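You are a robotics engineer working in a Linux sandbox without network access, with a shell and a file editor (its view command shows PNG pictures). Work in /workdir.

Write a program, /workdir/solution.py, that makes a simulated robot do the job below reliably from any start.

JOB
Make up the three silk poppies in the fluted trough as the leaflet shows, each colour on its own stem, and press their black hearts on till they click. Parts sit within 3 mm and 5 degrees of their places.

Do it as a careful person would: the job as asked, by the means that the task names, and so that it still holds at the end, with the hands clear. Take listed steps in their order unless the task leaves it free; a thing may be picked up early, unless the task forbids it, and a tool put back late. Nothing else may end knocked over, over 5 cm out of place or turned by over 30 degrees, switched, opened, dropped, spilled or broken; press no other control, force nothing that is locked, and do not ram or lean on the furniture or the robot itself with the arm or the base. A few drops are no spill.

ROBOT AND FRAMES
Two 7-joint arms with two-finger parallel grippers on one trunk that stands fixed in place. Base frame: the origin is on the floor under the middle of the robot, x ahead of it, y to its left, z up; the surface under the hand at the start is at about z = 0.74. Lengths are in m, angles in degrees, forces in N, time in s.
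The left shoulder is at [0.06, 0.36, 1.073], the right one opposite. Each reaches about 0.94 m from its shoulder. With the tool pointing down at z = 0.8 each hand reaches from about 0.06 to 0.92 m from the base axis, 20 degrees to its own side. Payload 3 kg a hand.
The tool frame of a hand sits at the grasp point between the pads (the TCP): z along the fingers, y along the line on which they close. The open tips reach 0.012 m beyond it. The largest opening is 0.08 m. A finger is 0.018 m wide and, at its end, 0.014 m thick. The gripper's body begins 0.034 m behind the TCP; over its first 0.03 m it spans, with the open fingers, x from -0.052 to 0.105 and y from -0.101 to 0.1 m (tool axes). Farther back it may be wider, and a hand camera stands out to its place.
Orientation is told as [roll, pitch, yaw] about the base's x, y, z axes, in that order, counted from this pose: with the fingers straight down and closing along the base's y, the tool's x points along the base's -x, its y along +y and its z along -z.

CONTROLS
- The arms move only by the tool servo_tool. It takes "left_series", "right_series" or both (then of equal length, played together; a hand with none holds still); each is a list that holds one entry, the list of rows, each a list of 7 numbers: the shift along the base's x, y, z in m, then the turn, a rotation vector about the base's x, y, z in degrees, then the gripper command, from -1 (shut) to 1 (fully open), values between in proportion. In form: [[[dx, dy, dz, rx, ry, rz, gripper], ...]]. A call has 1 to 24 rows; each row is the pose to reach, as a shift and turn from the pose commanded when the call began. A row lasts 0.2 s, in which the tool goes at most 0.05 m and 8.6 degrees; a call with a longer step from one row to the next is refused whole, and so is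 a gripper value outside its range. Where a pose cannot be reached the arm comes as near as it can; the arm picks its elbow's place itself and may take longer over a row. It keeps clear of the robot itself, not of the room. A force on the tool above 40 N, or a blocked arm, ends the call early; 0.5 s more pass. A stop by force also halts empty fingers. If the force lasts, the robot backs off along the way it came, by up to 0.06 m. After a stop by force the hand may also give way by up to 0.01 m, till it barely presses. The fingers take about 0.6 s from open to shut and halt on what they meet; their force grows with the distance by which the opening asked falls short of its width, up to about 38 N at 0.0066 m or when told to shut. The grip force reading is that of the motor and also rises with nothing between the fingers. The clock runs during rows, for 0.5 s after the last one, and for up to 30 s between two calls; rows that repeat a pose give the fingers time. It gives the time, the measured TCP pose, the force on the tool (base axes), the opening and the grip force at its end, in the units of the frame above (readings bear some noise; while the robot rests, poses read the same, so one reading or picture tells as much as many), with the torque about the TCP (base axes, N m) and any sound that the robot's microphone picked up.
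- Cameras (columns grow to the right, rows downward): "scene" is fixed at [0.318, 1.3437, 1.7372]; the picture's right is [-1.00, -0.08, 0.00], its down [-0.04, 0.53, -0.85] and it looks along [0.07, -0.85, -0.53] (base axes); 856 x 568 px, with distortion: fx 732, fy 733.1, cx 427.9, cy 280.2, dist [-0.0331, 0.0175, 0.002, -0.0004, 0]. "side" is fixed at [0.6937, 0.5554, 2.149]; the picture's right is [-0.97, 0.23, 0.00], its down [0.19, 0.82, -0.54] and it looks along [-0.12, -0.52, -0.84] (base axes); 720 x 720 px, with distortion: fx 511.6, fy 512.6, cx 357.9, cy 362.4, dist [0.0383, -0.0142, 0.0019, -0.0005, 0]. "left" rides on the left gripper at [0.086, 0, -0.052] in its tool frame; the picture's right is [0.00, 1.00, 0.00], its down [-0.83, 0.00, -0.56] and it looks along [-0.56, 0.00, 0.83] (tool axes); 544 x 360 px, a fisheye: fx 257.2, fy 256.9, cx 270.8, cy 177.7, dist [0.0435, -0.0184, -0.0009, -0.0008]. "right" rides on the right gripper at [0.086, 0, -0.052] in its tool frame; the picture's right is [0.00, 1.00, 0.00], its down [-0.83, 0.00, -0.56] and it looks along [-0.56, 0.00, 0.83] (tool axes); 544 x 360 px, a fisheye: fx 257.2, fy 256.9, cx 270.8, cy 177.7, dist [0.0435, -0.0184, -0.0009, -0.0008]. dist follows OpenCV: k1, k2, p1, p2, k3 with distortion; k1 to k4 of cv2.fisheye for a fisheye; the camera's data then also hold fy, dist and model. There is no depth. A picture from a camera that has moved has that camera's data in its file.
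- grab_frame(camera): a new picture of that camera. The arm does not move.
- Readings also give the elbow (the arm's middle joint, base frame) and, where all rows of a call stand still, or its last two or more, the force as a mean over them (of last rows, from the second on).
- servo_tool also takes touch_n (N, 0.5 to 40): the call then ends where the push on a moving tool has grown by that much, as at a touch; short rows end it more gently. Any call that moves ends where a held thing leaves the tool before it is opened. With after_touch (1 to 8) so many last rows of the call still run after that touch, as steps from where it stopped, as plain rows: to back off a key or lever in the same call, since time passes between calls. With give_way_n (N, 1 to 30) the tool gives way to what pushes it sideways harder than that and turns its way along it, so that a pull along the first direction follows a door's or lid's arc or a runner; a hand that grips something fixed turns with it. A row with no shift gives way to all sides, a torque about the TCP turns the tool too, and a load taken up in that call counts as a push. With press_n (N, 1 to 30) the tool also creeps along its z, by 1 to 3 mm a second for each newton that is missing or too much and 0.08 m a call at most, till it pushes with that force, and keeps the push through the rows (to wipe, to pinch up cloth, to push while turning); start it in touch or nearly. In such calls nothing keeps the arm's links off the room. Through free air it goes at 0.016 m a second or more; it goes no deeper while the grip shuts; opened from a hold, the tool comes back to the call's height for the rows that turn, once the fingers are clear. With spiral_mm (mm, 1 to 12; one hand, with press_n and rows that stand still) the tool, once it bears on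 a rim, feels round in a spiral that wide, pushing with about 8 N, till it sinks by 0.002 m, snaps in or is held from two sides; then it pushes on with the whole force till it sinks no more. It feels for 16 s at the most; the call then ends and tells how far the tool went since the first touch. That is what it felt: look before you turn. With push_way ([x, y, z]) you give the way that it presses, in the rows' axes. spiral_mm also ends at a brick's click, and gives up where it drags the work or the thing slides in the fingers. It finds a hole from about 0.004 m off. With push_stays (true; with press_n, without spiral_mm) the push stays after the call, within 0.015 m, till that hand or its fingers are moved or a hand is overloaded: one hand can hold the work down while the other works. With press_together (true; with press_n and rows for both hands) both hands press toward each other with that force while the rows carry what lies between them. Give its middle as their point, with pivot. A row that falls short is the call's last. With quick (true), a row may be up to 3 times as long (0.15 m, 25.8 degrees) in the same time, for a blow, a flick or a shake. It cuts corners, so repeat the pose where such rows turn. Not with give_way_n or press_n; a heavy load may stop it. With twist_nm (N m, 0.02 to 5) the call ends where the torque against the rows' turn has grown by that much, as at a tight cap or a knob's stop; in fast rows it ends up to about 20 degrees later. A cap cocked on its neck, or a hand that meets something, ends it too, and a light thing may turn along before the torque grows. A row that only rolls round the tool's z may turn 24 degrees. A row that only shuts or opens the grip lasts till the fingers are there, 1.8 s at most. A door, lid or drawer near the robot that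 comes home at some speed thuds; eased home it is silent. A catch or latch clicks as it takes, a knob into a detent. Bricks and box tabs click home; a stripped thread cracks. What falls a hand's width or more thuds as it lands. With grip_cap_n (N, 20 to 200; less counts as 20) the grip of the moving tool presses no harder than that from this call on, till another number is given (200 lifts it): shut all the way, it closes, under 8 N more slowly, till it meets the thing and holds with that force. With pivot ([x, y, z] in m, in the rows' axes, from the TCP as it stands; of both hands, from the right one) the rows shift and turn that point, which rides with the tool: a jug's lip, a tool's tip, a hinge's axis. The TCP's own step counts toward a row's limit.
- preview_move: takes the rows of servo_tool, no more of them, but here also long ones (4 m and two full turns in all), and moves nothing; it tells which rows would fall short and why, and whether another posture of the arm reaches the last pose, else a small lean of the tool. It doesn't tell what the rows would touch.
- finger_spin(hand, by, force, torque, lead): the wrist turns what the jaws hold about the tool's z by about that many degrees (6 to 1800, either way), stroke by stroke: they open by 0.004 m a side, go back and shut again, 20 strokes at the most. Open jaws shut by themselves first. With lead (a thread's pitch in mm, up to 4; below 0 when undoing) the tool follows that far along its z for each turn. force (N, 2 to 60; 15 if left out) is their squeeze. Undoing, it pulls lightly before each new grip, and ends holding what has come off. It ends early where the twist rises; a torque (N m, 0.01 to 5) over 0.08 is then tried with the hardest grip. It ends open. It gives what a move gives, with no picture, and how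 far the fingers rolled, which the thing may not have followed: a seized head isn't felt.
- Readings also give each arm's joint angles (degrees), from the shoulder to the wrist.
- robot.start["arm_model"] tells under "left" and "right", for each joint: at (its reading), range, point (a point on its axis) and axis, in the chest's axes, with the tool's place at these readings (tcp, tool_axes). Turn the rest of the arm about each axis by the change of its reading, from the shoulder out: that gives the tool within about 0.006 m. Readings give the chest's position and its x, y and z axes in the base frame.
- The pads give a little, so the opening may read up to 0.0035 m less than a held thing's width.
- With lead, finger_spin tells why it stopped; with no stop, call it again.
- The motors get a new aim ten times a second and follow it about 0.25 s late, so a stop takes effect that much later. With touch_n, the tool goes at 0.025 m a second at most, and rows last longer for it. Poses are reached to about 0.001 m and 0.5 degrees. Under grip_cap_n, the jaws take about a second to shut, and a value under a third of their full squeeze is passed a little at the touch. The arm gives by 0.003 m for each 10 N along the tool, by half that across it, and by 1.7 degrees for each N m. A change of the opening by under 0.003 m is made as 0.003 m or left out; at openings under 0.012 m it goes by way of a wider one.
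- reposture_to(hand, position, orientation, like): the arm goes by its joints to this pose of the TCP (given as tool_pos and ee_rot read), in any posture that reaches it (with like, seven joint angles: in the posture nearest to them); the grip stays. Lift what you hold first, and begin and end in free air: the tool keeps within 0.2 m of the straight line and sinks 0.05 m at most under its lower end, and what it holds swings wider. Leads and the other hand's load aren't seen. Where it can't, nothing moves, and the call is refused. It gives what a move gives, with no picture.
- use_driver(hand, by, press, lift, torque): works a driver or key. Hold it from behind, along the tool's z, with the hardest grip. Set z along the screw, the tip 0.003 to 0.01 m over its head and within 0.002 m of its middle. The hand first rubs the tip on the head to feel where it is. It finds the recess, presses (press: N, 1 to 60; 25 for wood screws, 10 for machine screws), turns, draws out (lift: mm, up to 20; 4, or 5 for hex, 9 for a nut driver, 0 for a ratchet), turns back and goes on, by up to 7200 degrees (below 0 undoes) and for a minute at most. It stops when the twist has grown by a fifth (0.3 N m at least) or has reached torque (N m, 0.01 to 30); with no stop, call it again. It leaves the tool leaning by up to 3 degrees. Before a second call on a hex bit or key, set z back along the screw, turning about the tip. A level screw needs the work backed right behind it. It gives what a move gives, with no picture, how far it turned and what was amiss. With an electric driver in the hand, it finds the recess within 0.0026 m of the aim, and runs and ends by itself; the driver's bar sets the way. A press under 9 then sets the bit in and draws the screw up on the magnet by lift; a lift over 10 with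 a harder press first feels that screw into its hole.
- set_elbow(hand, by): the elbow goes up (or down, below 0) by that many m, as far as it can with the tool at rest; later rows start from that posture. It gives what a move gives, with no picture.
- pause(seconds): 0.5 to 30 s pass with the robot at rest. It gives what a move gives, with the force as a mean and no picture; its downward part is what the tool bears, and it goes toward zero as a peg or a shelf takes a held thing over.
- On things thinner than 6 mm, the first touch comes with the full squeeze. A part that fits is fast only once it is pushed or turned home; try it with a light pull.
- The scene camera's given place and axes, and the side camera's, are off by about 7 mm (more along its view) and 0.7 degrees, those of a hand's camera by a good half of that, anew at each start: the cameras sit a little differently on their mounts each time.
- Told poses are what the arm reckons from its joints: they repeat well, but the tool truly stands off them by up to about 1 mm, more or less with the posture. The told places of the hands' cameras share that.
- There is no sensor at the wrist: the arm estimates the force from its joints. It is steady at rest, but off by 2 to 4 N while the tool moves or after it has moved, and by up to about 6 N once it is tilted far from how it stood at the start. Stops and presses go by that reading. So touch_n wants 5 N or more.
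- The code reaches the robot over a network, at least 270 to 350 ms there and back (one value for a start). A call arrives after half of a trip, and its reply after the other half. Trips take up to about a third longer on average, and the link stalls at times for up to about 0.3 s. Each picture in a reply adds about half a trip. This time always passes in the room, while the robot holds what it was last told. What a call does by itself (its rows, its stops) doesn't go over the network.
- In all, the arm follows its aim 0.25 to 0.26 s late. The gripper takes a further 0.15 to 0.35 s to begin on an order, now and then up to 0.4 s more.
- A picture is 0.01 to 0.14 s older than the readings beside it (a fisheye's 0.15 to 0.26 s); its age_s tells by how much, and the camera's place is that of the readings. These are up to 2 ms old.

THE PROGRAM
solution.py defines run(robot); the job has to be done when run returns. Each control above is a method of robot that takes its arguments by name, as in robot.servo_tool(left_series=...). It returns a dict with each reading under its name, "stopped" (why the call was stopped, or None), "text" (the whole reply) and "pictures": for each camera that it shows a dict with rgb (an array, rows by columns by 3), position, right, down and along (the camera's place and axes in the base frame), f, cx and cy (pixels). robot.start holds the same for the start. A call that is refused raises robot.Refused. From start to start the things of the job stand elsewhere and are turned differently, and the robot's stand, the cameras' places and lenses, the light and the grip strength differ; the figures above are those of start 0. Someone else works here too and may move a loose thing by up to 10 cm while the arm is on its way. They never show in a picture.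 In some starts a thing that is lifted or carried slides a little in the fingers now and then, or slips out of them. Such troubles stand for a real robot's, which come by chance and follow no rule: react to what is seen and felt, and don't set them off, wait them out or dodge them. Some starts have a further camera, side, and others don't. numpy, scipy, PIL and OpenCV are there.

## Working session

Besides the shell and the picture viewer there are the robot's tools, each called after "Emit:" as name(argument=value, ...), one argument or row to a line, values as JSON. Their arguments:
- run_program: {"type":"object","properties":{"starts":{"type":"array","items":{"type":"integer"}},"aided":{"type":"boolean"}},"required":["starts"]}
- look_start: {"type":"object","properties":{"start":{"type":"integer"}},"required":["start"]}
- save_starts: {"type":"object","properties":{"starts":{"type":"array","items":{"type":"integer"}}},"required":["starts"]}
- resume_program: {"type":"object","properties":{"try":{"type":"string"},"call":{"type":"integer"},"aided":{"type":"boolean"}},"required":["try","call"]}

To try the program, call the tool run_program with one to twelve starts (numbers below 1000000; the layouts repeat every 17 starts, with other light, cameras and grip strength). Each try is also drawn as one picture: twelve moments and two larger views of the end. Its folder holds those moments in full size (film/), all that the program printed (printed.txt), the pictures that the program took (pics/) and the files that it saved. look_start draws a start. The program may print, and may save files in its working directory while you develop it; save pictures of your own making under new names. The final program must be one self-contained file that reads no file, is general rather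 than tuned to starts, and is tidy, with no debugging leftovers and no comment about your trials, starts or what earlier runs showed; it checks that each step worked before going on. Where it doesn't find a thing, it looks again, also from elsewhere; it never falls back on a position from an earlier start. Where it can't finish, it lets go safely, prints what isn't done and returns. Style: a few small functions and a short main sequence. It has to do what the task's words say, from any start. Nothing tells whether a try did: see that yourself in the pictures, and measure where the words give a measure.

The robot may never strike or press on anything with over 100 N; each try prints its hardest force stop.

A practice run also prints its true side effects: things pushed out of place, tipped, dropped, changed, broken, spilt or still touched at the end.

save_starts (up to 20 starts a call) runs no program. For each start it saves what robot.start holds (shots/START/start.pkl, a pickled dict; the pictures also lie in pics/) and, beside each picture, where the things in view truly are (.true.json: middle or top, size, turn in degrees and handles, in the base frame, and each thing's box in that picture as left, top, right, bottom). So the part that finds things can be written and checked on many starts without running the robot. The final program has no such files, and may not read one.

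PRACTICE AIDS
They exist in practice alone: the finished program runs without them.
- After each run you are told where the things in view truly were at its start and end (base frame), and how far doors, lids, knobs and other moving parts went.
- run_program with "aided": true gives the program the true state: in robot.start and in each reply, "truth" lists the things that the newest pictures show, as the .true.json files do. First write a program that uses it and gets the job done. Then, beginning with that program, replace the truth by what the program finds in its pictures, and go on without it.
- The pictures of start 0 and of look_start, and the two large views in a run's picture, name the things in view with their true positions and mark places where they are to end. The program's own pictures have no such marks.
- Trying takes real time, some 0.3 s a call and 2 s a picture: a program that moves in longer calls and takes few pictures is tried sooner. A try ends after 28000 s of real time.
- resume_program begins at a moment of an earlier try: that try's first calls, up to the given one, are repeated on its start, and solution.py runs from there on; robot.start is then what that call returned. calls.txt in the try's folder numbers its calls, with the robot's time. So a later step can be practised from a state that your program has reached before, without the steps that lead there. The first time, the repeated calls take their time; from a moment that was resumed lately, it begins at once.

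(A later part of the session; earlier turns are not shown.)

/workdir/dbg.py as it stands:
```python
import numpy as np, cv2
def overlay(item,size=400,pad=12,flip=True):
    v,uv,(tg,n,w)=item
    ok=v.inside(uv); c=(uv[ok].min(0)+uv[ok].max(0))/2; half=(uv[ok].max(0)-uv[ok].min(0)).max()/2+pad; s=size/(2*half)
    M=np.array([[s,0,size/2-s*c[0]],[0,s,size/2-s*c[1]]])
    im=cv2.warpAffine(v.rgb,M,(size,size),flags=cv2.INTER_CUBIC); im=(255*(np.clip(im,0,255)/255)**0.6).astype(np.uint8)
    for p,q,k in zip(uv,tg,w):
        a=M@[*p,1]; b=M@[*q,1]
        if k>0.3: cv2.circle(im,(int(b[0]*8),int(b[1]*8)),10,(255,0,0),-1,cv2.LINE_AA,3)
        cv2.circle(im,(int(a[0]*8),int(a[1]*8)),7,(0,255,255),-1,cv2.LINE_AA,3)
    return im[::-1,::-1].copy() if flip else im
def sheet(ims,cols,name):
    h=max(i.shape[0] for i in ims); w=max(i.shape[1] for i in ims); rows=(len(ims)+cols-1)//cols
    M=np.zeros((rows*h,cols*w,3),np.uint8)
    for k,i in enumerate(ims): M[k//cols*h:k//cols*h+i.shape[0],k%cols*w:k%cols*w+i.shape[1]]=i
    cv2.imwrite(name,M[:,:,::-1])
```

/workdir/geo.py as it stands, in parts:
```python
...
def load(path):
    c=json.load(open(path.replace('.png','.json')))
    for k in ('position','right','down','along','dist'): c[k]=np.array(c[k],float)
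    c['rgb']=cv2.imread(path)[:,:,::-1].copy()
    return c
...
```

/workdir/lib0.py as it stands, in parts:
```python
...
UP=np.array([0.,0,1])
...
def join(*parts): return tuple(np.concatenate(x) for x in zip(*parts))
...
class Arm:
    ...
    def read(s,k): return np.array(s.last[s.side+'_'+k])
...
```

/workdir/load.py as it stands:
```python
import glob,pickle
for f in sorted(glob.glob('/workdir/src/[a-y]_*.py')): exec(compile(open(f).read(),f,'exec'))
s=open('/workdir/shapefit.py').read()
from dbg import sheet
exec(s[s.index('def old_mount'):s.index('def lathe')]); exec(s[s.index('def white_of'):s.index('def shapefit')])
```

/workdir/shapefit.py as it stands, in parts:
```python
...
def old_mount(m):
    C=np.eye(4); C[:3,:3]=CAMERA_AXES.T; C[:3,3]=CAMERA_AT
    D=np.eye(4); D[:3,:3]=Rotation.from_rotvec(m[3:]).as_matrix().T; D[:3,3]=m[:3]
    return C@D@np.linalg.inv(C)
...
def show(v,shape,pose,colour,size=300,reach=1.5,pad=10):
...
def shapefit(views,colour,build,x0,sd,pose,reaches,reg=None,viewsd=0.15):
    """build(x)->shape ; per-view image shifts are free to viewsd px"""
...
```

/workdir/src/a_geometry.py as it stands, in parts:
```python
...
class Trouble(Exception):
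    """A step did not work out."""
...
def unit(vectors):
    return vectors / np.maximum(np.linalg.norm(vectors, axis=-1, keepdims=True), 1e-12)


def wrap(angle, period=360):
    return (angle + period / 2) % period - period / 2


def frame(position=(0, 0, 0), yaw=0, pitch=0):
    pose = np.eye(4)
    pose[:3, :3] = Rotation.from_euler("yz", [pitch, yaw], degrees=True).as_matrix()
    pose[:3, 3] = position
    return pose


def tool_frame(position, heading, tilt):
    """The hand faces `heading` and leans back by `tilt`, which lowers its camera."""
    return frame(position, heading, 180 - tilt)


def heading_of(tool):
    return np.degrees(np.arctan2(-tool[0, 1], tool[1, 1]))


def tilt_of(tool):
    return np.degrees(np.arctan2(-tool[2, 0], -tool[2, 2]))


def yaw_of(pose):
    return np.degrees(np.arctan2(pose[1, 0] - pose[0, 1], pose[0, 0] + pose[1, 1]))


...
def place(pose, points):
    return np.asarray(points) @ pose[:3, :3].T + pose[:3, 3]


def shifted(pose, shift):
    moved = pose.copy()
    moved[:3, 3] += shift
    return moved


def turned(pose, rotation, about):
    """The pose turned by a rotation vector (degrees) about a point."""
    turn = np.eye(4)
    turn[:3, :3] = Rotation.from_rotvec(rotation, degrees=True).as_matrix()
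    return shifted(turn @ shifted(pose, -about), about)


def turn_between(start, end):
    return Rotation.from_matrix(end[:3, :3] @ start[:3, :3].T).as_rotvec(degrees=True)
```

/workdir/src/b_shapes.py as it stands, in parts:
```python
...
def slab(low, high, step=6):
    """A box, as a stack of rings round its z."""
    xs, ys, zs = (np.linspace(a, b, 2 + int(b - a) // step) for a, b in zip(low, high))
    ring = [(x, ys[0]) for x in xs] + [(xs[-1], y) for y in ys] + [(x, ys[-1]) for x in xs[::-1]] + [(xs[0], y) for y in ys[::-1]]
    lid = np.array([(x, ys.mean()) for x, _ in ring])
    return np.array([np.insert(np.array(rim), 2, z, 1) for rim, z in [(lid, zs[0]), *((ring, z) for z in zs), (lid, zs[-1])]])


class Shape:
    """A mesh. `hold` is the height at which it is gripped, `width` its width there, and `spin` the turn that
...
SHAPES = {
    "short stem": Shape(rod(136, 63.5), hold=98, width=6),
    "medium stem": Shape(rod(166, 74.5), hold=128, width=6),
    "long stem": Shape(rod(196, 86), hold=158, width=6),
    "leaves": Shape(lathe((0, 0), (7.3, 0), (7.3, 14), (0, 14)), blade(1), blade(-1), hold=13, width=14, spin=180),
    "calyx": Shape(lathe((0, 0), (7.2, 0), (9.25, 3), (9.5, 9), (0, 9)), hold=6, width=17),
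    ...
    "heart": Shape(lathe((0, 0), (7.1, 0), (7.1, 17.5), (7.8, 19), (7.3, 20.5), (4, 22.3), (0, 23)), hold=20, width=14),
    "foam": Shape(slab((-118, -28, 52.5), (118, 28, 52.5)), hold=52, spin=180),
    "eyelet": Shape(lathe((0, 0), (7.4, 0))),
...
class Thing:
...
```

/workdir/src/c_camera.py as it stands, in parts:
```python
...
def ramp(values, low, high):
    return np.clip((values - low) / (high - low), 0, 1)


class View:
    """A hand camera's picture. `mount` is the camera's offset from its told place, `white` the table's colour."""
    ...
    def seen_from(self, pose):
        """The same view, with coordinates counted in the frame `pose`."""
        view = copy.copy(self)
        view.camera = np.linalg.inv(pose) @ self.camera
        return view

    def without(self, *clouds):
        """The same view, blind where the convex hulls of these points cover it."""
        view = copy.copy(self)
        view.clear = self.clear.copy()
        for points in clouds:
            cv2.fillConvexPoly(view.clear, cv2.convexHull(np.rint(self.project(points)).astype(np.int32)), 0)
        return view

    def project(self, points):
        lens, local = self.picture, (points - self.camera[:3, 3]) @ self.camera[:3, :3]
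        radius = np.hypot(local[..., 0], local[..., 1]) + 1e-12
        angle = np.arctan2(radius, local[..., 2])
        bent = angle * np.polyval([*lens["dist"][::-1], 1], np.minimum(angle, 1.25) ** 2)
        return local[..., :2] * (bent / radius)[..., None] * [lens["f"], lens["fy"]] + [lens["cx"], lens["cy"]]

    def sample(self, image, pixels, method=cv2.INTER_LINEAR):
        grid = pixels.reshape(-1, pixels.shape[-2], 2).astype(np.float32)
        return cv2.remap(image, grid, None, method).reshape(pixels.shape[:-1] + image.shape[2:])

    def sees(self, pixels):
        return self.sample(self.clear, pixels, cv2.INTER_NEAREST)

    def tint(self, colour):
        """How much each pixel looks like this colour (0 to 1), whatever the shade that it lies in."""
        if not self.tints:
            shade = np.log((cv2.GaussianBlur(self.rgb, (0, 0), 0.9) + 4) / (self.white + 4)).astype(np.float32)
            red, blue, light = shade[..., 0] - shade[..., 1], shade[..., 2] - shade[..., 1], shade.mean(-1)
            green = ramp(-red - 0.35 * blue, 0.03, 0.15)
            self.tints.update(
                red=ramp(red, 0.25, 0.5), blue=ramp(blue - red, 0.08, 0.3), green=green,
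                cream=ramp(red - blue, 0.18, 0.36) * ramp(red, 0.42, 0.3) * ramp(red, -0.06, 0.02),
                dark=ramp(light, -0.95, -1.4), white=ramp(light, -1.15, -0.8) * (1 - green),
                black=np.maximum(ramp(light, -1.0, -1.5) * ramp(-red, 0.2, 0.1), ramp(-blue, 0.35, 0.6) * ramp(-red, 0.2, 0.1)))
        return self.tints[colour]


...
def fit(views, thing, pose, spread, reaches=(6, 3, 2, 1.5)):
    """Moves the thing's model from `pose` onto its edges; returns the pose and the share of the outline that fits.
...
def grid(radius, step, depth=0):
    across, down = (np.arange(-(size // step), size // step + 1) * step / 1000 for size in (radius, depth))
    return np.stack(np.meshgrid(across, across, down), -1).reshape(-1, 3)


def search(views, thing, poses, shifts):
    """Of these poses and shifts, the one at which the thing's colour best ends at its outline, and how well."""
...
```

View /workdir/v/a.png

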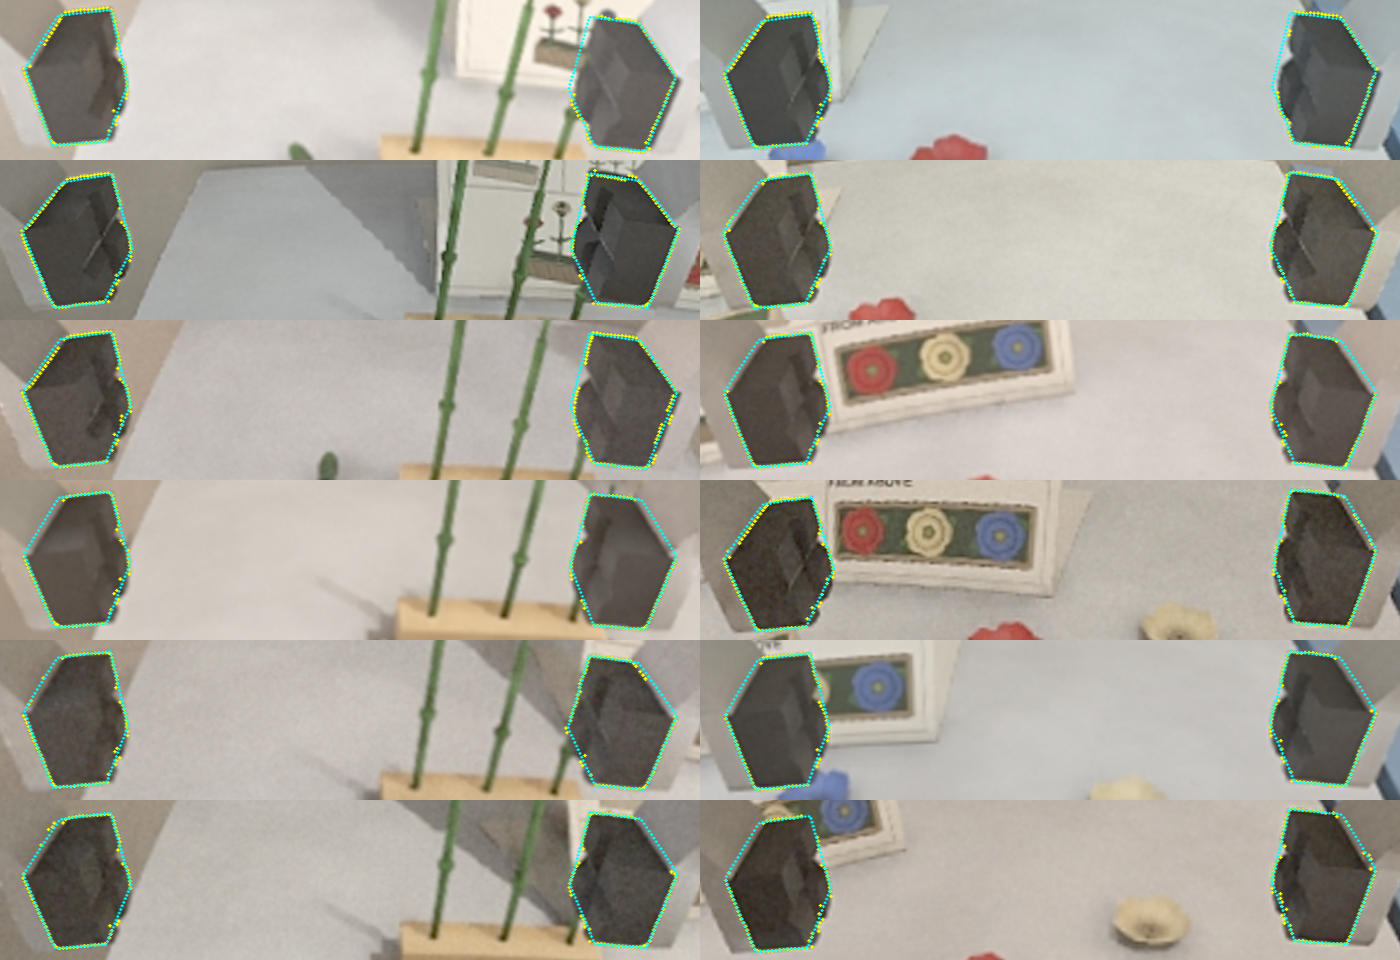

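```bash
cd /workdir && sed -i 's/dark=ramp(light, -0.95, -1.4)/dark=ramp(light, -0.3, -1.8)/' src/c_camera.py && cat > src/d_survey.py <<'E'


# ---------------------------------------------------------------- finding things

BENCH = np.stack(np.meshgrid(np.arange(0.54, 0.95, 0.002), np.arange(-0.56, 0.52, 0.002), [TABLE]), -1)[:, :, 0]


def finger_boxes(gap):
    """Each finger's tip and root as (low, high) corners in the tool's frame."""
    return [np.sort([[-half, side * gap / 2, low], [half, side * (gap / 2 + thick), high]], 0) for side in (1, -1)
            for half, thick, low, high in ((0.009, 0.014, -0.002, 0.012), (0.01, 0.017, -0.012, 0), (0.011, 0.028, -0.036, -0.012))]


def corners(box):
    return np.array(list(itertools.product(*np.transpose(box))))


def without_hand(view):
    palm = [[[0, y, -0.05], [0.024, y + 0.02, -0.034]] for y in np.arange(-0.1, 0.09, 0.02)]
    return view.without(*(place(view.tool, corners(box)) for box in finger_boxes(view.gap) + palm))


def table_colour(views):
    pixels = np.concatenate([view.sample(view.rgb, at)[view.sees(at) > 0] for view in views
                             for at in [view.project(BENCH[::4, ::4])]])
    return np.median(pixels[pixels.sum(1) > np.percentile(pixels.sum(1), 60)], 0)


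def camera_mount(views):
    """How the camera sits off its told place, from where the open finger pads show."""
    views, pads = [view.seen_from(view.tool) for view in views], Thing("pads", "dark")
    pose, _ = search(views[:1], pads, [np.eye(4)], grid(16, 2, 18))
    pose, _ = search(views, pads, [pose], grid(3, 0.75, 3))
    return np.linalg.inv(fit(views, pads, pose, (3, 3, 3, 0.3, 0.3, 0.3), (3, 2, 1.5))[0])


def spots(views, colour, heights, size, count):
    """The places on the bench over which, at these heights, the colour gathers in a patch of about this size."""
    total, seen = np.zeros((2, *BENCH.shape[:2]))
    for view, height in itertools.product(views, heights):
        pixels = view.project(BENCH + UP * height)
        total += view.sample(view.tint(colour), pixels) * view.sees(pixels)
        seen += view.sees(pixels)
    heat, blur = total / np.maximum(seen, len(heights)), size / 0.008
    heat = ndimage.gaussian_filter(heat, blur) - ndimage.gaussian_filter(heat, 3 * blur)
    peaks = (heat == ndimage.maximum_filter(heat, int(4 * blur) + 3)) & (heat > 0.06)
    return BENCH[peaks][np.argsort(-heat[peaks])[:count]]


def nearest_views(views, point, count=2):
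    """The views that show the point best."""
    def worth(view):
        around = view.project(point + grid(20, 10))
        return view.sees(around).mean() / np.linalg.norm(view.camera[:3, 3] - point)
    return sorted(views, key=worth, reverse=True)[:count]


def spins(pose, period, step):
    return [pose @ frame(yaw=yaw) for yaw in np.arange(0, period or 1, step)]


def sightings(views, thing):
    """Where things like this one stand upright in the views, as (score, pose)."""
    shape = thing.shape
    if thing.kind == "foam":
        seeds, step, shifts = spots(views, "green", [shape.height], 0.07, 2), 3, grid(36, 3)
    elif "stem" in thing.kind:
        seeds, step, shifts = spots(views, "green", np.arange(0.04, 0.135, 0.01), 0.006, 6) + UP * 0.004, 1, grid(6, 1.5)
    else:
        seeds, step, shifts = spots(views, thing.colour, [shape.height / 2], shape.width, 12), 12, grid(10, 2)
    for seed in seeds:
        near = nearest_views(views, seed + UP * shape.hold)
        pose, _ = search(near, thing, spins(frame(seed), shape.spin, step), shifts)
        lean = 2 if "stem" in thing.kind else 0.01
        pose, _ = fit(near, thing, pose, (3, 3, 1, lean, lean, 8), (3, 2, 1.5))
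        yield search(near, thing, [pose], grid(0, 1))[1], pose
E
cat > t.py <<'E'
from load import *
import time,sys
for f in sorted(glob.glob('runs/019*/e.pkl')):
    if len(sys.argv)>1 and f[14:17] not in sys.argv: continue
    L=pickle.load(open(f,'rb')); t0=time.time(); out={}
    for side in('left','right'):
        vs=[View(p,0.08,np.eye(4),np.ones(3)) for p in L[side]]; w=table_colour([without_hand(v) for v in vs])
        m=camera_mount([View(p,0.08,np.eye(4),w) for p in L[side]])
        vs=[without_hand(View(p,0.08,m,w)) for p in L[side]]
        for kind,col,name in [('foam','green','fluted trough'),('short stem','green','short stem'),('medium stem','green','medium stem'),('long stem','green','long stem'),('leaves','green','leaf pair'),('calyx','green','flower calyx'),('heart','black','')]+[(k,c,n) for k,n in(('ring','wide petal ring'),('cup','small petal cup')) for c in('red','cream','blue')]:
            for sc,p in sightings(vs,Thing(kind,col)):
                T=[t for t in L['T'] if t['name']==name]; d=[np.hypot(*(p[:2,3]-t['centre'][:2])) for t in T]
                if kind!='foam' and (p[1,3]>-0.04)!=(side=='left'): continue
                if T and min(d)<0.008:
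                    t=T[np.argmin(d)]; out.setdefault(kind,[[],[]])[0].append('%.2f/%.0f'%(sc,min(d)*1000)+('/%.0f'%wrap(yaw_of(p)-t['yaw'],SHAPES[kind].spin) if SHAPES[kind].spin else ''))
                else: out.setdefault(kind,[[],[]])[1].append(round(float(sc),2))
    print(f[14:17],round(time.time()-t0,1),' | '.join(k.split()[0]+' '+' '.join(v[0])+' x'+str(sorted(v[1])[::-1][:5 if k=='heart' else 1]) for k,v in out.items()))
E
python3 t.py
```

```text
102 6.1 foam 0.78/3/0 0.74/3/0 0.79/6/-0 x[0.72] | short 0.73/2 x[0.75] | medium 0.85/5 x[0.69] | long 0.66/5 x[0.67] | leaves 0.87/3/-1 0.85/2/0 0.85/3/1 x[0.47] | calyx 0.99/2 0.99/2 0.99/3 x[0.58] | heart  x[0.46, 0.46, 0.43, 0.39, 0.36] | ring 0.97/3/-0 0.70/3/-1 0.80/4/1 x[0.42] | cup 0.90/2/1 0.60/2/8 0.94/2/3 x[0.66]
103 6.0 foam  x[0.78] | short 0.72/1 0.73/1 x[0.78] | medium 0.86/2 x[0.77] | long 0.83/2 x[0.65] | leaves 0.80/4/-0 0.91/2/-1 0.92/1/-0 0.93/0/0 x[0.48] | calyx 0.99/1 1.00/1 1.00/1 x[0.61] | heart  x[0.61, 0.57, 0.56, 0.35, 0.3] | ring 0.94/4/-1 0.60/3/-0 0.95/3/-0 x[0.42] | cup 0.85/2/3 0.73/3/-1 0.80/2/1 x[0.64]
104 5.8 foam  x[0.61] | short 0.76/2 x[0.79] | medium 0.84/3 x[0.76] | long 0.78/2 x[0.67] | leaves 0.74/6/-1 0.71/5/-3 0.86/3/-0 0.83/3/0 0.73/3/0 x[0.48] | calyx 1.00/3 1.00/3 1.00/4 x[0.56] | heart  x[0.47, 0.46, 0.42, 0.37, 0.34] | ring 0.95/3/-0 0.67/4/-3 0.98/2/0 x[0.44] | cup 0.81/2/4 0.74/2/-1 0.89/1/-1 x[0.65]
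105 5.9 foam  x[0.55] | short 0.62/3 x[0.76] | medium 0.83/4 x[0.76] | long 0.81/4 x[0.64] | leaves 0.85/3/0 0.84/3/1 x[0.62] | calyx 0.97/3 0.98/3 0.98/3 x[0.52] | heart  x[0.35, 0.35, 0.31, 0.3, 0.28] | ring 0.96/2/-0 0.58/3/0 0.99/2/-0 x[0.43] | cup 0.82/1/4 0.65/1/4 0.81/2/-0 x[0.56]
106 5.9 foam 0.80/1/0 0.73/5/-0 x[0.67] | short 0.66/1 0.66/0 x[0.74] | medium 0.84/3 x[0.64] | long 0.70/3 x[0.67] | leaves 0.79/2/-1 0.59/6/-2 0.86/1/0 x[0.51] | calyx 1.00/0 0.99/1 0.99/1 x[0.6] | heart  x[0.51, 0.42, 0.35, 0.32, 0.25] | ring 0.97/2/1 0.57/3/-2 0.94/2/0 x[0.4] | cup 0.91/2/1 0.80/2/0 0.87/1/1 x[0.59]
107 6.3 foam 0.66/4/1 0.71/5/0 x[0.64] | short 0.71/3 x[0.71] | medium 0.82/2 x[0.71] | long 0.66/6 0.67/8 x[0.69] | leaves 0.83/2/0 0.80/3/1 0.87/3/1 0.78/3/0 0.71/2/-0 x[0.46] | calyx 0.99/2 0.98/2 0.99/3 x[0.55] | heart  x[0.52, 0.39, 0.37, 0.37, 0.32] | ring 0.95/2/0 0.65/2/3 0.99/2/-2 x[0.41] | cup 0.77/2/-4 0.79/1/2 0.84/2/1 x[0.66]
108 5.7 foam 0.62/7/0 x[0.69] | short 0.66/1 0.66/2 x[0.7] | medium 0.85/3 x[0.63] | long 0.73/3 x[0.65] | leaves 0.79/1/-0 0.62/6/-3 0.88/2/-0 x[0.44] | calyx 1.00/2 0.99/1 0.99/1 x[0.55] | heart  x[0.54, 0.35, 0.33, 0.32, 0.3] | ring 0.98/3/1 0.60/3/-0 1.00/3/-0 x[0.41] | cup 0.86/3/2 0.78/2/3 0.86/2/2 x[0.56]
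109 5.7 foam  x[0.68] | short 0.57/1 0.57/4 x[0.79] | medium 0.82/4 x[0.67] | long 0.70/3 x[0.65] | leaves 0.86/1/-0 0.81/2/1 0.75/1/-0 0.91/2/-0 x[0.46] | calyx 0.99/2 0.99/2 1.00/1 x[0.53] | heart  x[0.32, 0.31, 0.29, 0.27, 0.27] | ring 0.95/4/-1 0.63/3/-1 0.99/3/-0 x[0.44] | cup 0.76/3/1 0.70/2/-3 0.88/1/-2 x[0.6]
110 5.7 foam 0.57/7/-0 0.71/3/-0 x[0.59] | short 0.59/1 0.58/1 0.59/2 x[0.65] | medium 0.78/3 x[0.64] | long 0.65/4 x[0.68] | leaves 0.70/3/-1 0.76/1/-0 0.58/5/-5 0.83/1/0 0.82/2/1 x[0.44] | calyx 0.97/1 0.99/1 0.99/1 x[0.53] | heart  x[0.4, 0.35, 0.29, 0.29, 0.24] | ring 0.96/2/1 0.53/3/-0 0.99/1/-1 x[0.42] | cup 0.74/1/2 0.73/1/1 0.91/2/-1 x[0.66]
112 5.9 foam 0.73/5/0 0.64/8/-0 0.66/5/-0 x[0.64] | short 0.62/3 0.62/1 x[0.77] | medium 0.86/3 x[0.67] | long 0.72/3 x[0.7] | leaves 0.89/2/-1 0.80/1/1 0.82/1/0 0.92/0/0 x[0.52] | calyx 0.99/0 0.99/0 1.00/1 x[0.57] | heart  x[0.48, 0.41, 0.41, 0.34, 0.32] | ring 0.96/0/-0 0.72/1/-1 0.99/1/0 x[0.46] | cup 0.79/1/2 0.71/1/2 0.93/1/2 x[0.59]
114 6.3 foam 0.66/5/-0 0.67/2/-1 x[0.63] | short 0.77/3 x[0.78] | medium 0.85/2 x[0.79] | long 0.85/2 x[0.67] | leaves 0.77/4/-4 0.82/4/0 0.63/4/-7 0.90/2/-0 0.92/3/-1 0.88/3/-0 x[0.45] | calyx 1.00/2 1.00/3 0.99/2 x[0.57] | heart  x[0.46, 0.45, 0.41, 0.4, 0.32] | ring 0.93/3/-0 0.56/3/2 0.96/2/-1 x[0.44] | cup 0.82/2/2 0.74/2/1 0.82/2/-1 x[0.58]
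116 6.4 foam 0.46/8/0 x[0.62] | short 0.67/2 x[0.79] | medium 0.86/2 x[0.7] | long 0.74/2 0.74/1 x[0.68] | leaves 0.88/2/-0 x[0.52] | calyx 1.00/2 1.00/2 0.99/4 x[0.64] | heart  x[0.46, 0.46, 0.42, 0.29, 0.24] | ring 0.86/3/-3 0.62/4/0 0.96/3/-3 x[0.42] | cup 0.71/3/6 0.68/2/3 0.84/2/-0 x[0.62]
```

```bash
cd /workdir && python3 - <<'E'
s=open('src/c_camera.py').read()
s=s.replace("black=np.maximum(ramp(light, -1.0, -1.5) * ramp(-red, 0.2, 0.1), ramp(-blue, 0.35, 0.6) * ramp(-red, 0.2, 0.1)))","black=np.maximum(ramp(light, -0.8, -1.4), ramp(-blue, 0.25, 0.5)))")
open('src/c_camera.py','w').write(s)
E
cat > t2.py <<'E'
from load import *
from geo import gam
ims=[]
for s,side,k in (('110','right',1),('116','left',1),('109','right',0)):
    L=pickle.load(open(f'runs/019_start{s}/e.pkl','rb'))
    vs=[View(p,0.08,np.eye(4),np.ones(3)) for p in L[side]]; w=table_colour([without_hand(v) for v in vs])
    m=camera_mount([View(p,0.08,np.eye(4),w) for p in L[side]]); v=without_hand(View(L[side][k],0.08,m,w))
    ims+=[(v.rgb*(0.5+0.5*v.clear[...,None])).astype(np.uint8)[::-1,::-1],(255*np.dstack([v.tint('red'),v.tint('green'),v.tint('blue')])).astype(np.uint8)[::-1,::-1],(255*np.dstack([v.tint('cream'),v.tint('cream'),v.tint('black')])).astype(np.uint8)[::-1,::-1]]
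sheet(ims,3,'v/a.png')
E
python3 t2.py
```

```text
(no output)
```

View /workdir/v/a.png

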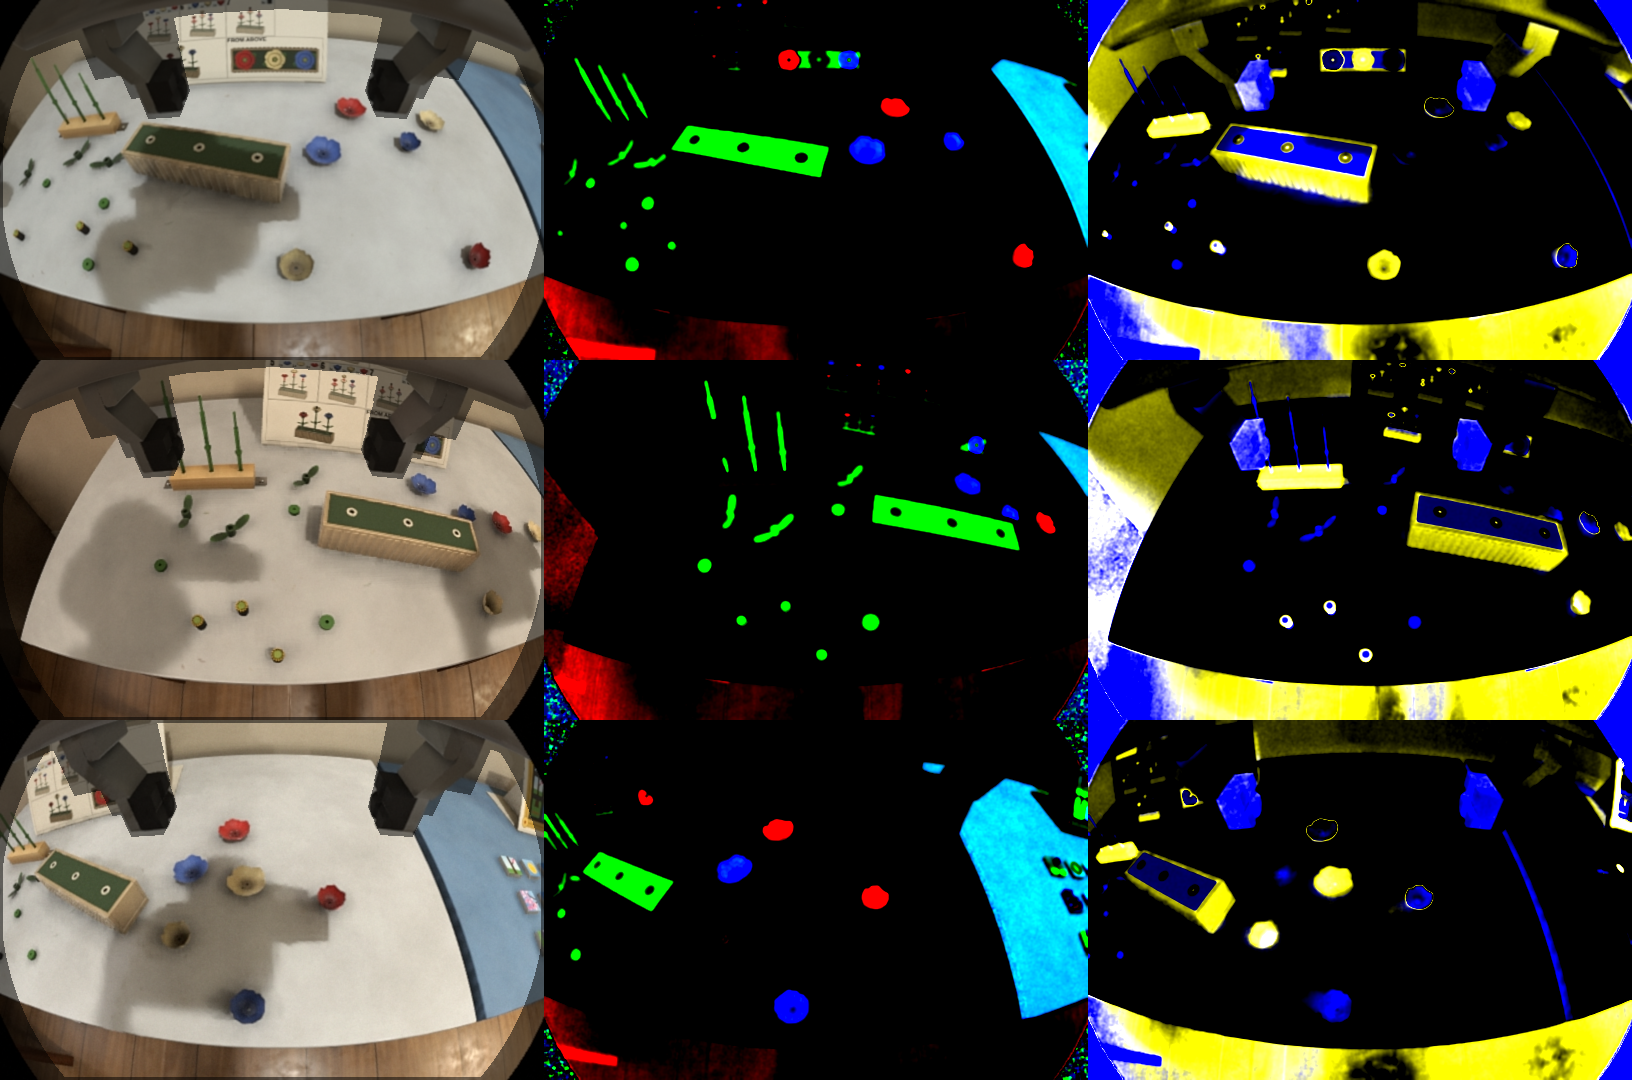

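```bash
cd /workdir && python3 - <<'E'
s=open('src/c_camera.py').read()
old=s[s.index("            green = ramp("):s.index("        return self.tints[colour]")]
new='''            green = ramp(-red - 0.35 * blue, 0.03, 0.15) * ramp(blue, 0.15, 0.05)
            self.tints.update(
                red=ramp(red, 0.25, 0.5), blue=ramp(blue - red, 0.08, 0.3), green=green,
                cream=ramp(red - blue, 0.17, 0.33) * ramp(red, 0.42, 0.3) * ramp(red, -0.06, 0.02),
                white=ramp(light, -1.15, -0.8) * (1 - green), dark=ramp(light, -0.3, -1.8),
                black=np.maximum(ramp(light, -0.8, -1.4), ramp(-blue, 0.25, 0.5)))
'''
open('src/c_camera.py','w').write(s.replace(old,new))
E
cat > t2.py <<'E'
from load import *
import shapefit as sf
sf.edges=edges; sf.outline=outline
D={(d[0],d[1]):d[3] for d in pickle.load(open('mounts.pkl','rb'))}
ims=[]
for s in ('102','106','107','110'):
    L=pickle.load(open(f'runs/019_start{s}/e.pkl','rb')); t=[t for t in L['T'] if 'trough' in t['name']][0]
    for side in ('left',):
        w=table_colour([without_hand(View(p,0.08,np.eye(4),np.ones(3))) for p in L[side]]); m=old_mount(D[s,side])
        vs=[without_hand(View(p,0.08,m,w)) for p in L['tour'+side]]
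        def b(x):
            S=Shape(slab((-118,-28,0),(118,28,0))); S.points=S.points*[x[0]/118,x[1]/28,1]+np.array(x[2:])/1000; return S
        pose=frame((*t['centre'][:2],0.74),t['yaw']); x=sf.shapefit(vs,'green',b,[114,28,0,0,52.5],[4,2,2,2,2],pose,(12,8,6,4,2,1.5)); print(x.round(1))
        ims.append(show(vs[0],b(x),pose,'green',500))
        for k in(-1,1):
            h=pose@frame((0.085*k,0,0.0525)); E=Thing('eyelet','white'); p,sc=search(vs,E,[h],grid(6,1,2)); p,q=fit(vs,E,p,(2,2,2,.01,.01,.01),(2,1.5)); print('  eye',((np.linalg.inv(pose)@p)[:3,3]*1000).round(1),round(sc,2),round(q,2))
sheet(ims,4,'v/a.png')
E
python3 t2.py
```

```text
share 0.81 med 0.186
[117.1  27.8  -1.4  -0.2  53.7]
  eye [-85.1   0.1  52.6] 0.99 0.97
  eye [84.9  0.3 52.4] 0.8 0.94
share 0.77 med 0.217
[118.   28.    0.2   0.3  53.4]
  eye [-84.6   0.4  52.4] 0.99 0.92
  eye [85.7  0.1 52.3] 0.84 0.98
share 0.72 med 0.331
[118.4  27.8   0.7  -0.9  54. ]
  eye [-84.8  -0.5  52.8] 0.98 0.96
  eye [85.  -0.  53.4] 0.96 0.93
share 0.71 med 0.292
[117.7  27.9  -0.2   0.8  53.2]
  eye [-85.   1.  52.] 0.97 0.9
  eye [84.9  0.2 52. ] 0.95 0.9
```

View /workdir/v/a.png

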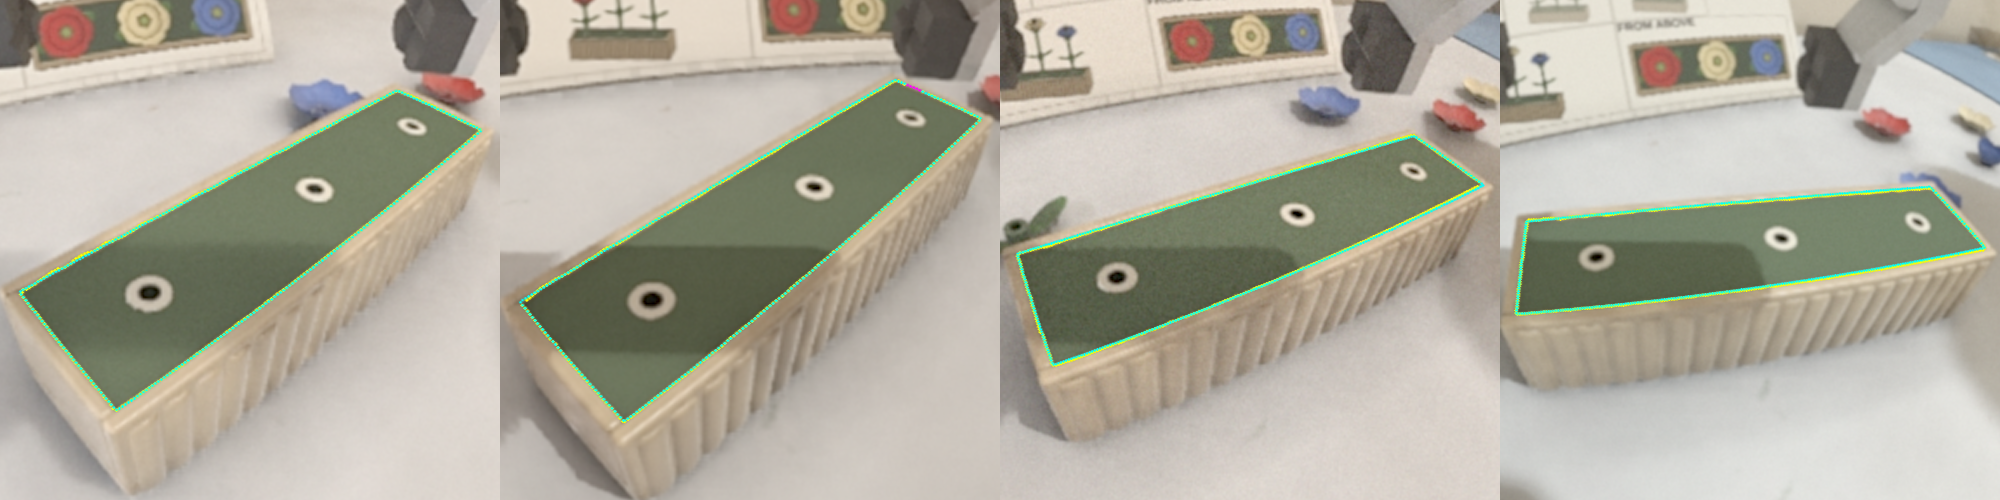

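```bash
cd /workdir && sed -i 's/slab((-118, -28, 52.5), (118, 28, 52.5))/slab((-118, -28, 53.5), (118, 28, 53.5))/' src/b_shapes.py && python3 - <<'E'
s=open('src/d_survey.py').read()
s=s[:s.index("def sightings")]
s+='''def ends_at_top(views, stem, pose):
    """How clearly the green ends where this stem's top would be (0 to 1)."""
    def green(low, high):
        pixels = [view.project(place(pose, np.linspace(low, high, 6)[:, None] * UP)) for view in views]
        return sum((view.sample(cv2.dilate(view.tint("green"), None), at) * view.sees(at)).sum()
                   for view, at in zip(views, pixels)) / max(sum(view.sees(at).sum() for view, at in zip(views, pixels)), 1)
    return green(stem.shape.height - 0.018, stem.shape.height - 0.006) - green(stem.shape.height + 0.008, stem.shape.height + 0.02)


def sightings(views, thing):
    """Where things like this one stand upright in the views, as (score, pose)."""
    shape, is_stem = thing.shape, "stem" in thing.kind
    if thing.kind == "foam":
        seeds, step, shifts = spots(views, "green", [shape.height], 0.2, 2), 3, grid(39, 3)
    elif is_stem:
        seeds, step, shifts = spots(views, "green", np.arange(0.04, 0.135, 0.01), 0.006, 6) + UP * 0.004, 1, grid(6, 1.5)
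    else:
        seeds, step, shifts = spots(views, thing.colour, [shape.height / 2], shape.width, 14), 12, grid(10, 2)
    for seed in seeds:
        near = nearest_views(views, seed + UP * shape.hold)
        pose, _ = search(near, thing, spins(frame(seed), shape.spin, step), shifts)
        pose, _ = fit(near, thing, pose, (3, 3, 1, 2, 2, 0) if is_stem else (3, 3, 1, 0, 0, 8), (3, 2, 1.5))
        score = search(near, thing, [pose], grid(0, 1))[1]
        yield (score + ends_at_top(views, thing, pose)) / 2 if is_stem else score, pose
'''
open('src/d_survey.py','w').write(s)
E
cat > src/e_arm.py <<'E'


# ---------------------------------------------------------------- the arms

HAND = np.array([[(-0.024, -0.104, -0.05), (0.024, 0.104, -0.034)], [(-0.033, -0.104, -0.115), (0.033, 0.104, -0.05)],
                 [(-0.053, -0.017, -0.082), (-0.03, 0.017, -0.043)], [(0.03, -0.016, -0.096), (0.08, 0.016, -0.063)],
                 [(0.074, -0.016, -0.082), (0.096, 0.016, -0.047)], [(0.09, -0.016, -0.082), (0.112, 0.016, -0.058)],
                 [(-0.05, -0.05, -0.29), (0.05, 0.05, -0.105)]])
HAND_CORNERS = np.concatenate([corners(box) for box in HAND])
FOREARM = np.array([(0, 0, 0.06), (0, 0.08, 0.055), (0.08, 0.07, 0.045), (0.15, 0.04, 0.055), (0.22, 0, 0.06)])
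OPEN = 0.08


def glide(start, end, step):
    """The poses on the way from one tool pose to another, the hand's heading going by way of straight ahead."""
    headings = [heading_of(start), heading_of(end)]
    first, last = (frame(yaw=-heading) @ shifted(pose, -pose[:3, 3]) for heading, pose in zip(headings, (start, end)))
    turn = turn_between(first, last)
    count = int(max(np.linalg.norm(end[:3, 3] - start[:3, 3]) / step, np.hypot(np.ptp(headings), np.linalg.norm(turn)) / 7)) + 1
    return [frame(start[:3, 3] + share * (end - start)[:3, 3], np.interp(share, (0, 1), headings)) @ turned(first, turn * share, np.zeros(3))
            for share in np.arange(1, count + 1) / count]


class Arm:
    """`pose` is where the tool was last sent, `held` what it holds and `grip` that thing's pose in the tool's frame."""

    def __init__(self, robot, side):
        self.robot, self.side, self.reply = robot, side, robot.start
        self.sign = 1 if side == "left" else -1
        self.shoulder = np.add(robot.start["chest position"], (0.06, 0.36 * self.sign, 0))
        self.pose, self.gap, self.held, self.grip = self.measured(), OPEN, None, None
        self.mount, self.white = np.eye(4), None

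    def read(self, name):
        return np.array(self.reply[f"{self.side}_{name}"])

    def measured(self):
        pose = frame(self.read("tool_pos"), pitch=180)
        return turned(pose, Rotation.from_euler("xyz", self.read("ee_rot"), degrees=True).as_rotvec(degrees=True), pose[:3, 3])

    def go(self, *stops, gap=None, step=0.035, **options):
        """Goes through these poses in straight lines; with none, only works the fingers."""
        self.gap = self.gap if gap is None else min(gap, OPEN)
        poses = [pose for pair in zip((self.pose, *stops), stops) for pose in glide(*pair, step)] or [self.pose] * 2
        for first in range(0, len(poses), 22):
            rows = [[*(pose - self.pose)[:3, 3].tolist(), *turn_between(self.pose, pose).tolist(), float(2 * self.gap / OPEN - 1)]
                    for pose in poses[first:first + 22]]
            self.reply = self.robot.servo_tool(**{f"{self.side}_series": [rows]}, **options)
            self.pose = poses[first + len(rows) - 1]
            if self.reply["stopped"]:
                self.pose = self.measured()
                if "touch_n" not in options or "left the tool" in self.reply["stopped"]:
                    raise Trouble(f"the {self.side} arm stopped: {self.reply['stopped']}")
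                return

    def arrive(self, *stops, **options):
        """Goes through free air, and checks that the hand got there with what it holds."""
        self.go(*stops, **options)
        if np.linalg.norm((self.measured() - self.pose)[:3, 3]) > 0.004:
            self.pose = self.measured()
            raise Trouble(f"the {self.side} arm fell short")
        if self.held and not self.grips(self.held):
            raise Trouble(f"the {self.held} has left the fingers")

    def grips(self, thing):
        return self.read("finger_gap") > max(0.0025, thing.shape.width / 3)

    def lag(self):
        """How far the tool stays above where it was sent."""
        return self.read("tool_pos")[2] - self.pose[2, 3]

    def look(self):
        self.reply = self.robot.grab_frame(camera=self.side)
        view = View(self.reply["pictures"][self.side], self.read("finger_gap"), self.mount, self.white)
        self.pose = view.tool
        return without_hand(view)

    def wrist(self, tool):
        """The middle of the wrist joint, which stands off the tool's axis toward the shoulder."""
        on_axis = tool[:3, 3] - 0.207 * tool[:3, 2]
        inward = self.shoulder - on_axis
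        return on_axis + 0.088 * unit(inward - (inward @ tool[:3, 2]) * tool[:3, 2])

    def slack(self, tool):
        """How much farther the arm could stretch at this pose; negative where it doesn't get there."""
        out = tool[:3, 3] - self.shoulder
        twist = self.sign * (heading_of(tool) - np.degrees(np.arctan2(out[1], out[0])))
        if not -150 < twist < 108 or abs(heading_of(tool)) > 150 or self.sign * tool[1, 3] < -0.22:
            return -1.0
        return 0.716 - np.linalg.norm(self.wrist(tool) - self.shoulder)

    def clearance(self, tool, gap, points):
        """How far hand, camera and forearm keep from the table and from these points."""
        wrist = self.wrist(tool)
        back = unit(self.shoulder + 0.1 * UP - wrist)
        balls = wrist + FOREARM[:, :2] @ np.array([back, unit(np.cross(tool[:3, 2], -back)) * -1])
        boxes = np.concatenate([HAND, finger_boxes(gap)])
        local = (points - tool[:3, 3]) @ tool[:3, :3]
        local = local[(np.abs(local[:, :2]) < 0.14).all(1) & (local[:, 2] < 0.04), None]
        outside = np.maximum(np.maximum(boxes[:, 0] - local, local - boxes[:, 1]), 0)
        tall = points[points[:, 2] > wrist[2] - 0.1, None]
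        return min(np.sqrt((outside ** 2).sum(2).min(initial=1)), (np.linalg.norm(tall - balls, axis=2) - FOREARM[:, 2]).min(initial=1),
                   2 * (place(tool, HAND_CORNERS)[:, 2].min() - TABLE))
E
cat > t2.py <<'E'
from load import *
class R: start=pickle.load(open('shots/0/start.pkl','rb'))
a=Arm(R,'right'); print(a.pose.round(3),heading_of(a.pose),tilt_of(a.pose))
t=tool_frame((0.88,-0.156,0.76),45,25); print(heading_of(t),tilt_of(t),a.wrist(t),a.slack(t),t[:3,2])
back=unit(a.shoulder+0.1*UP-a.wrist(t)); print(unit(np.cross(t[:3,2],back)))
import time; P=np.random.rand(3000,3)*[.4,1,.06]+[.55,-.5,.74]; t0=time.time()
for k in range(200): a.clearance(t,0.03,P)
print((time.time()-t0)/200); t0=time.time()
for k in range(200): a.slack(tool_frame((0.88,-0.156,0.76),45,25))
print((time.time()-t0)/200)
print({k:(len(s.points),len(s.sparse),len(s.quads)) for k,s in SHAPES.items()})
print(R.start['arm_model']['right'])
E
python3 t2.py; cat runs/017_start9/calls.txt | head -30 | cut -c1-200; ls runs/017_start9 runs/017_start9/pics | head -40
```

```text
[[-1.     0.     0.     0.551]
 [ 0.     1.     0.    -0.256]
 [-0.     0.    -1.     1.046]
 [ 0.     0.     0.     1.   ]] -0.0 7.016709298534876e-15
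45.00000000000001 25.000000000000007 [ 0.73499618 -0.22145545  0.91900464] 0.010073336692564494 [ 0.29883624  0.29883624 -0.90630779]
[-0.08855219  0.95429105  0.28545947]
0.00040285110473632814
2.8563737869262697e-05
{'short stem': (351, 82, 312), 'medium stem': (416, 102, 372), 'long stem': (481, 126, 432), 'leaves': (190, 66, 128), 'calyx': (125, 42, 96), 'ring': (527, 161, 432), 'cup': (527, 134, 432), 'heart': (175, 22, 144), 'foam': (416, 139, 309), 'eyelet': (50, 9, 24), 'trough': (1456, 1270, 1332), 'rack': (648, 532, 568), 'pads': (168, 88, 130)}
{'at': [6.36, -6.17, 5.52, 129.57, 0.75, 56.58, 11.47], 'range': [[-164.0, 164.0], [-99.0, 99.0], [-164.0, 164.0], [6.0, 174.0], [-164.0, 164.0], [-33.0, 179.0], [-209.0, 119.0]], 'point': [[0.06, -0.36, 0.0], [0.06, -0.36, 0.0], [0.0262, -0.3638, 0.3142], [0.1065, -0.3468, 0.323], [0.4649, -0.2732, 0.1803], [0.4649, -0.2732, 0.1803], [0.5512, -0.2557, 0.0733]], 'axis': [[0.0, 0.0, 1.0], [-0.1108, 0.9938, 0.0], [-0.1068, -0.0119, 0.9942], [-0.2053, 0.9787, -0.0103], [0.818, 0.1657, -0.5509], [-0.1982, 0.9802, 0.0006], [-0.0003, 0.0005, -1.0]], 'slides': [False, False, False, False, False, False, False], 'tcp': [0.5511, -0.2556, -0.0267], 'tool_axes': [[-1.0, 0.0006, 0.0003], [0.0006, 1.0, 0.0005], [-0.0003, 0.0005, -1.0]]}
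1 2.2 s servo_tool
2 5.5 s servo_tool
3 7.3 s servo_tool
4 7.7 s grab_frame
5 10.7 s servo_tool
6 11.1 s grab_frame
7 13.6 s servo_tool
8 13.9 s grab_frame
9 16.5 s servo_tool
10 16.9 s grab_frame
11 19.2 s servo_tool
12 19.6 s grab_frame
13 23.0 s servo_tool
14 25.6 s servo_tool
15 26.0 s grab_frame
16 27.6 s servo_tool
17 27.9 s grab_frame
18 29.9 s servo_tool
19 31.4 s servo_tool
20 31.8 s grab_frame
21 34.7 s servo_tool
22 35.0 s grab_frame
23 37.1 s servo_tool
24 38.4 s servo_tool
25 38.8 s grab_frame
26 41.1 s servo_tool
27 41.5 s grab_frame
28 43.5 s servo_tool
29 43.9 s grab_frame
30 46.4 s servo_tool
runs/017_start9:
calls.txt
e.pkl
film
film.png
pics
printed.txt
solution.py

runs/017_start9/pics:
675_left.json
675_left.png
677_left.json
677_left.png
679_left.json
679_left.png
682_left.json
682_left.png
684_left.json
684_left.png
688_left.json
688_left.png
692_left.json
692_left.png
696_left.json
696_left.png
700_left.json
700_left.png
704_left.json
704_left.png
707_left.json
707_left.png
```

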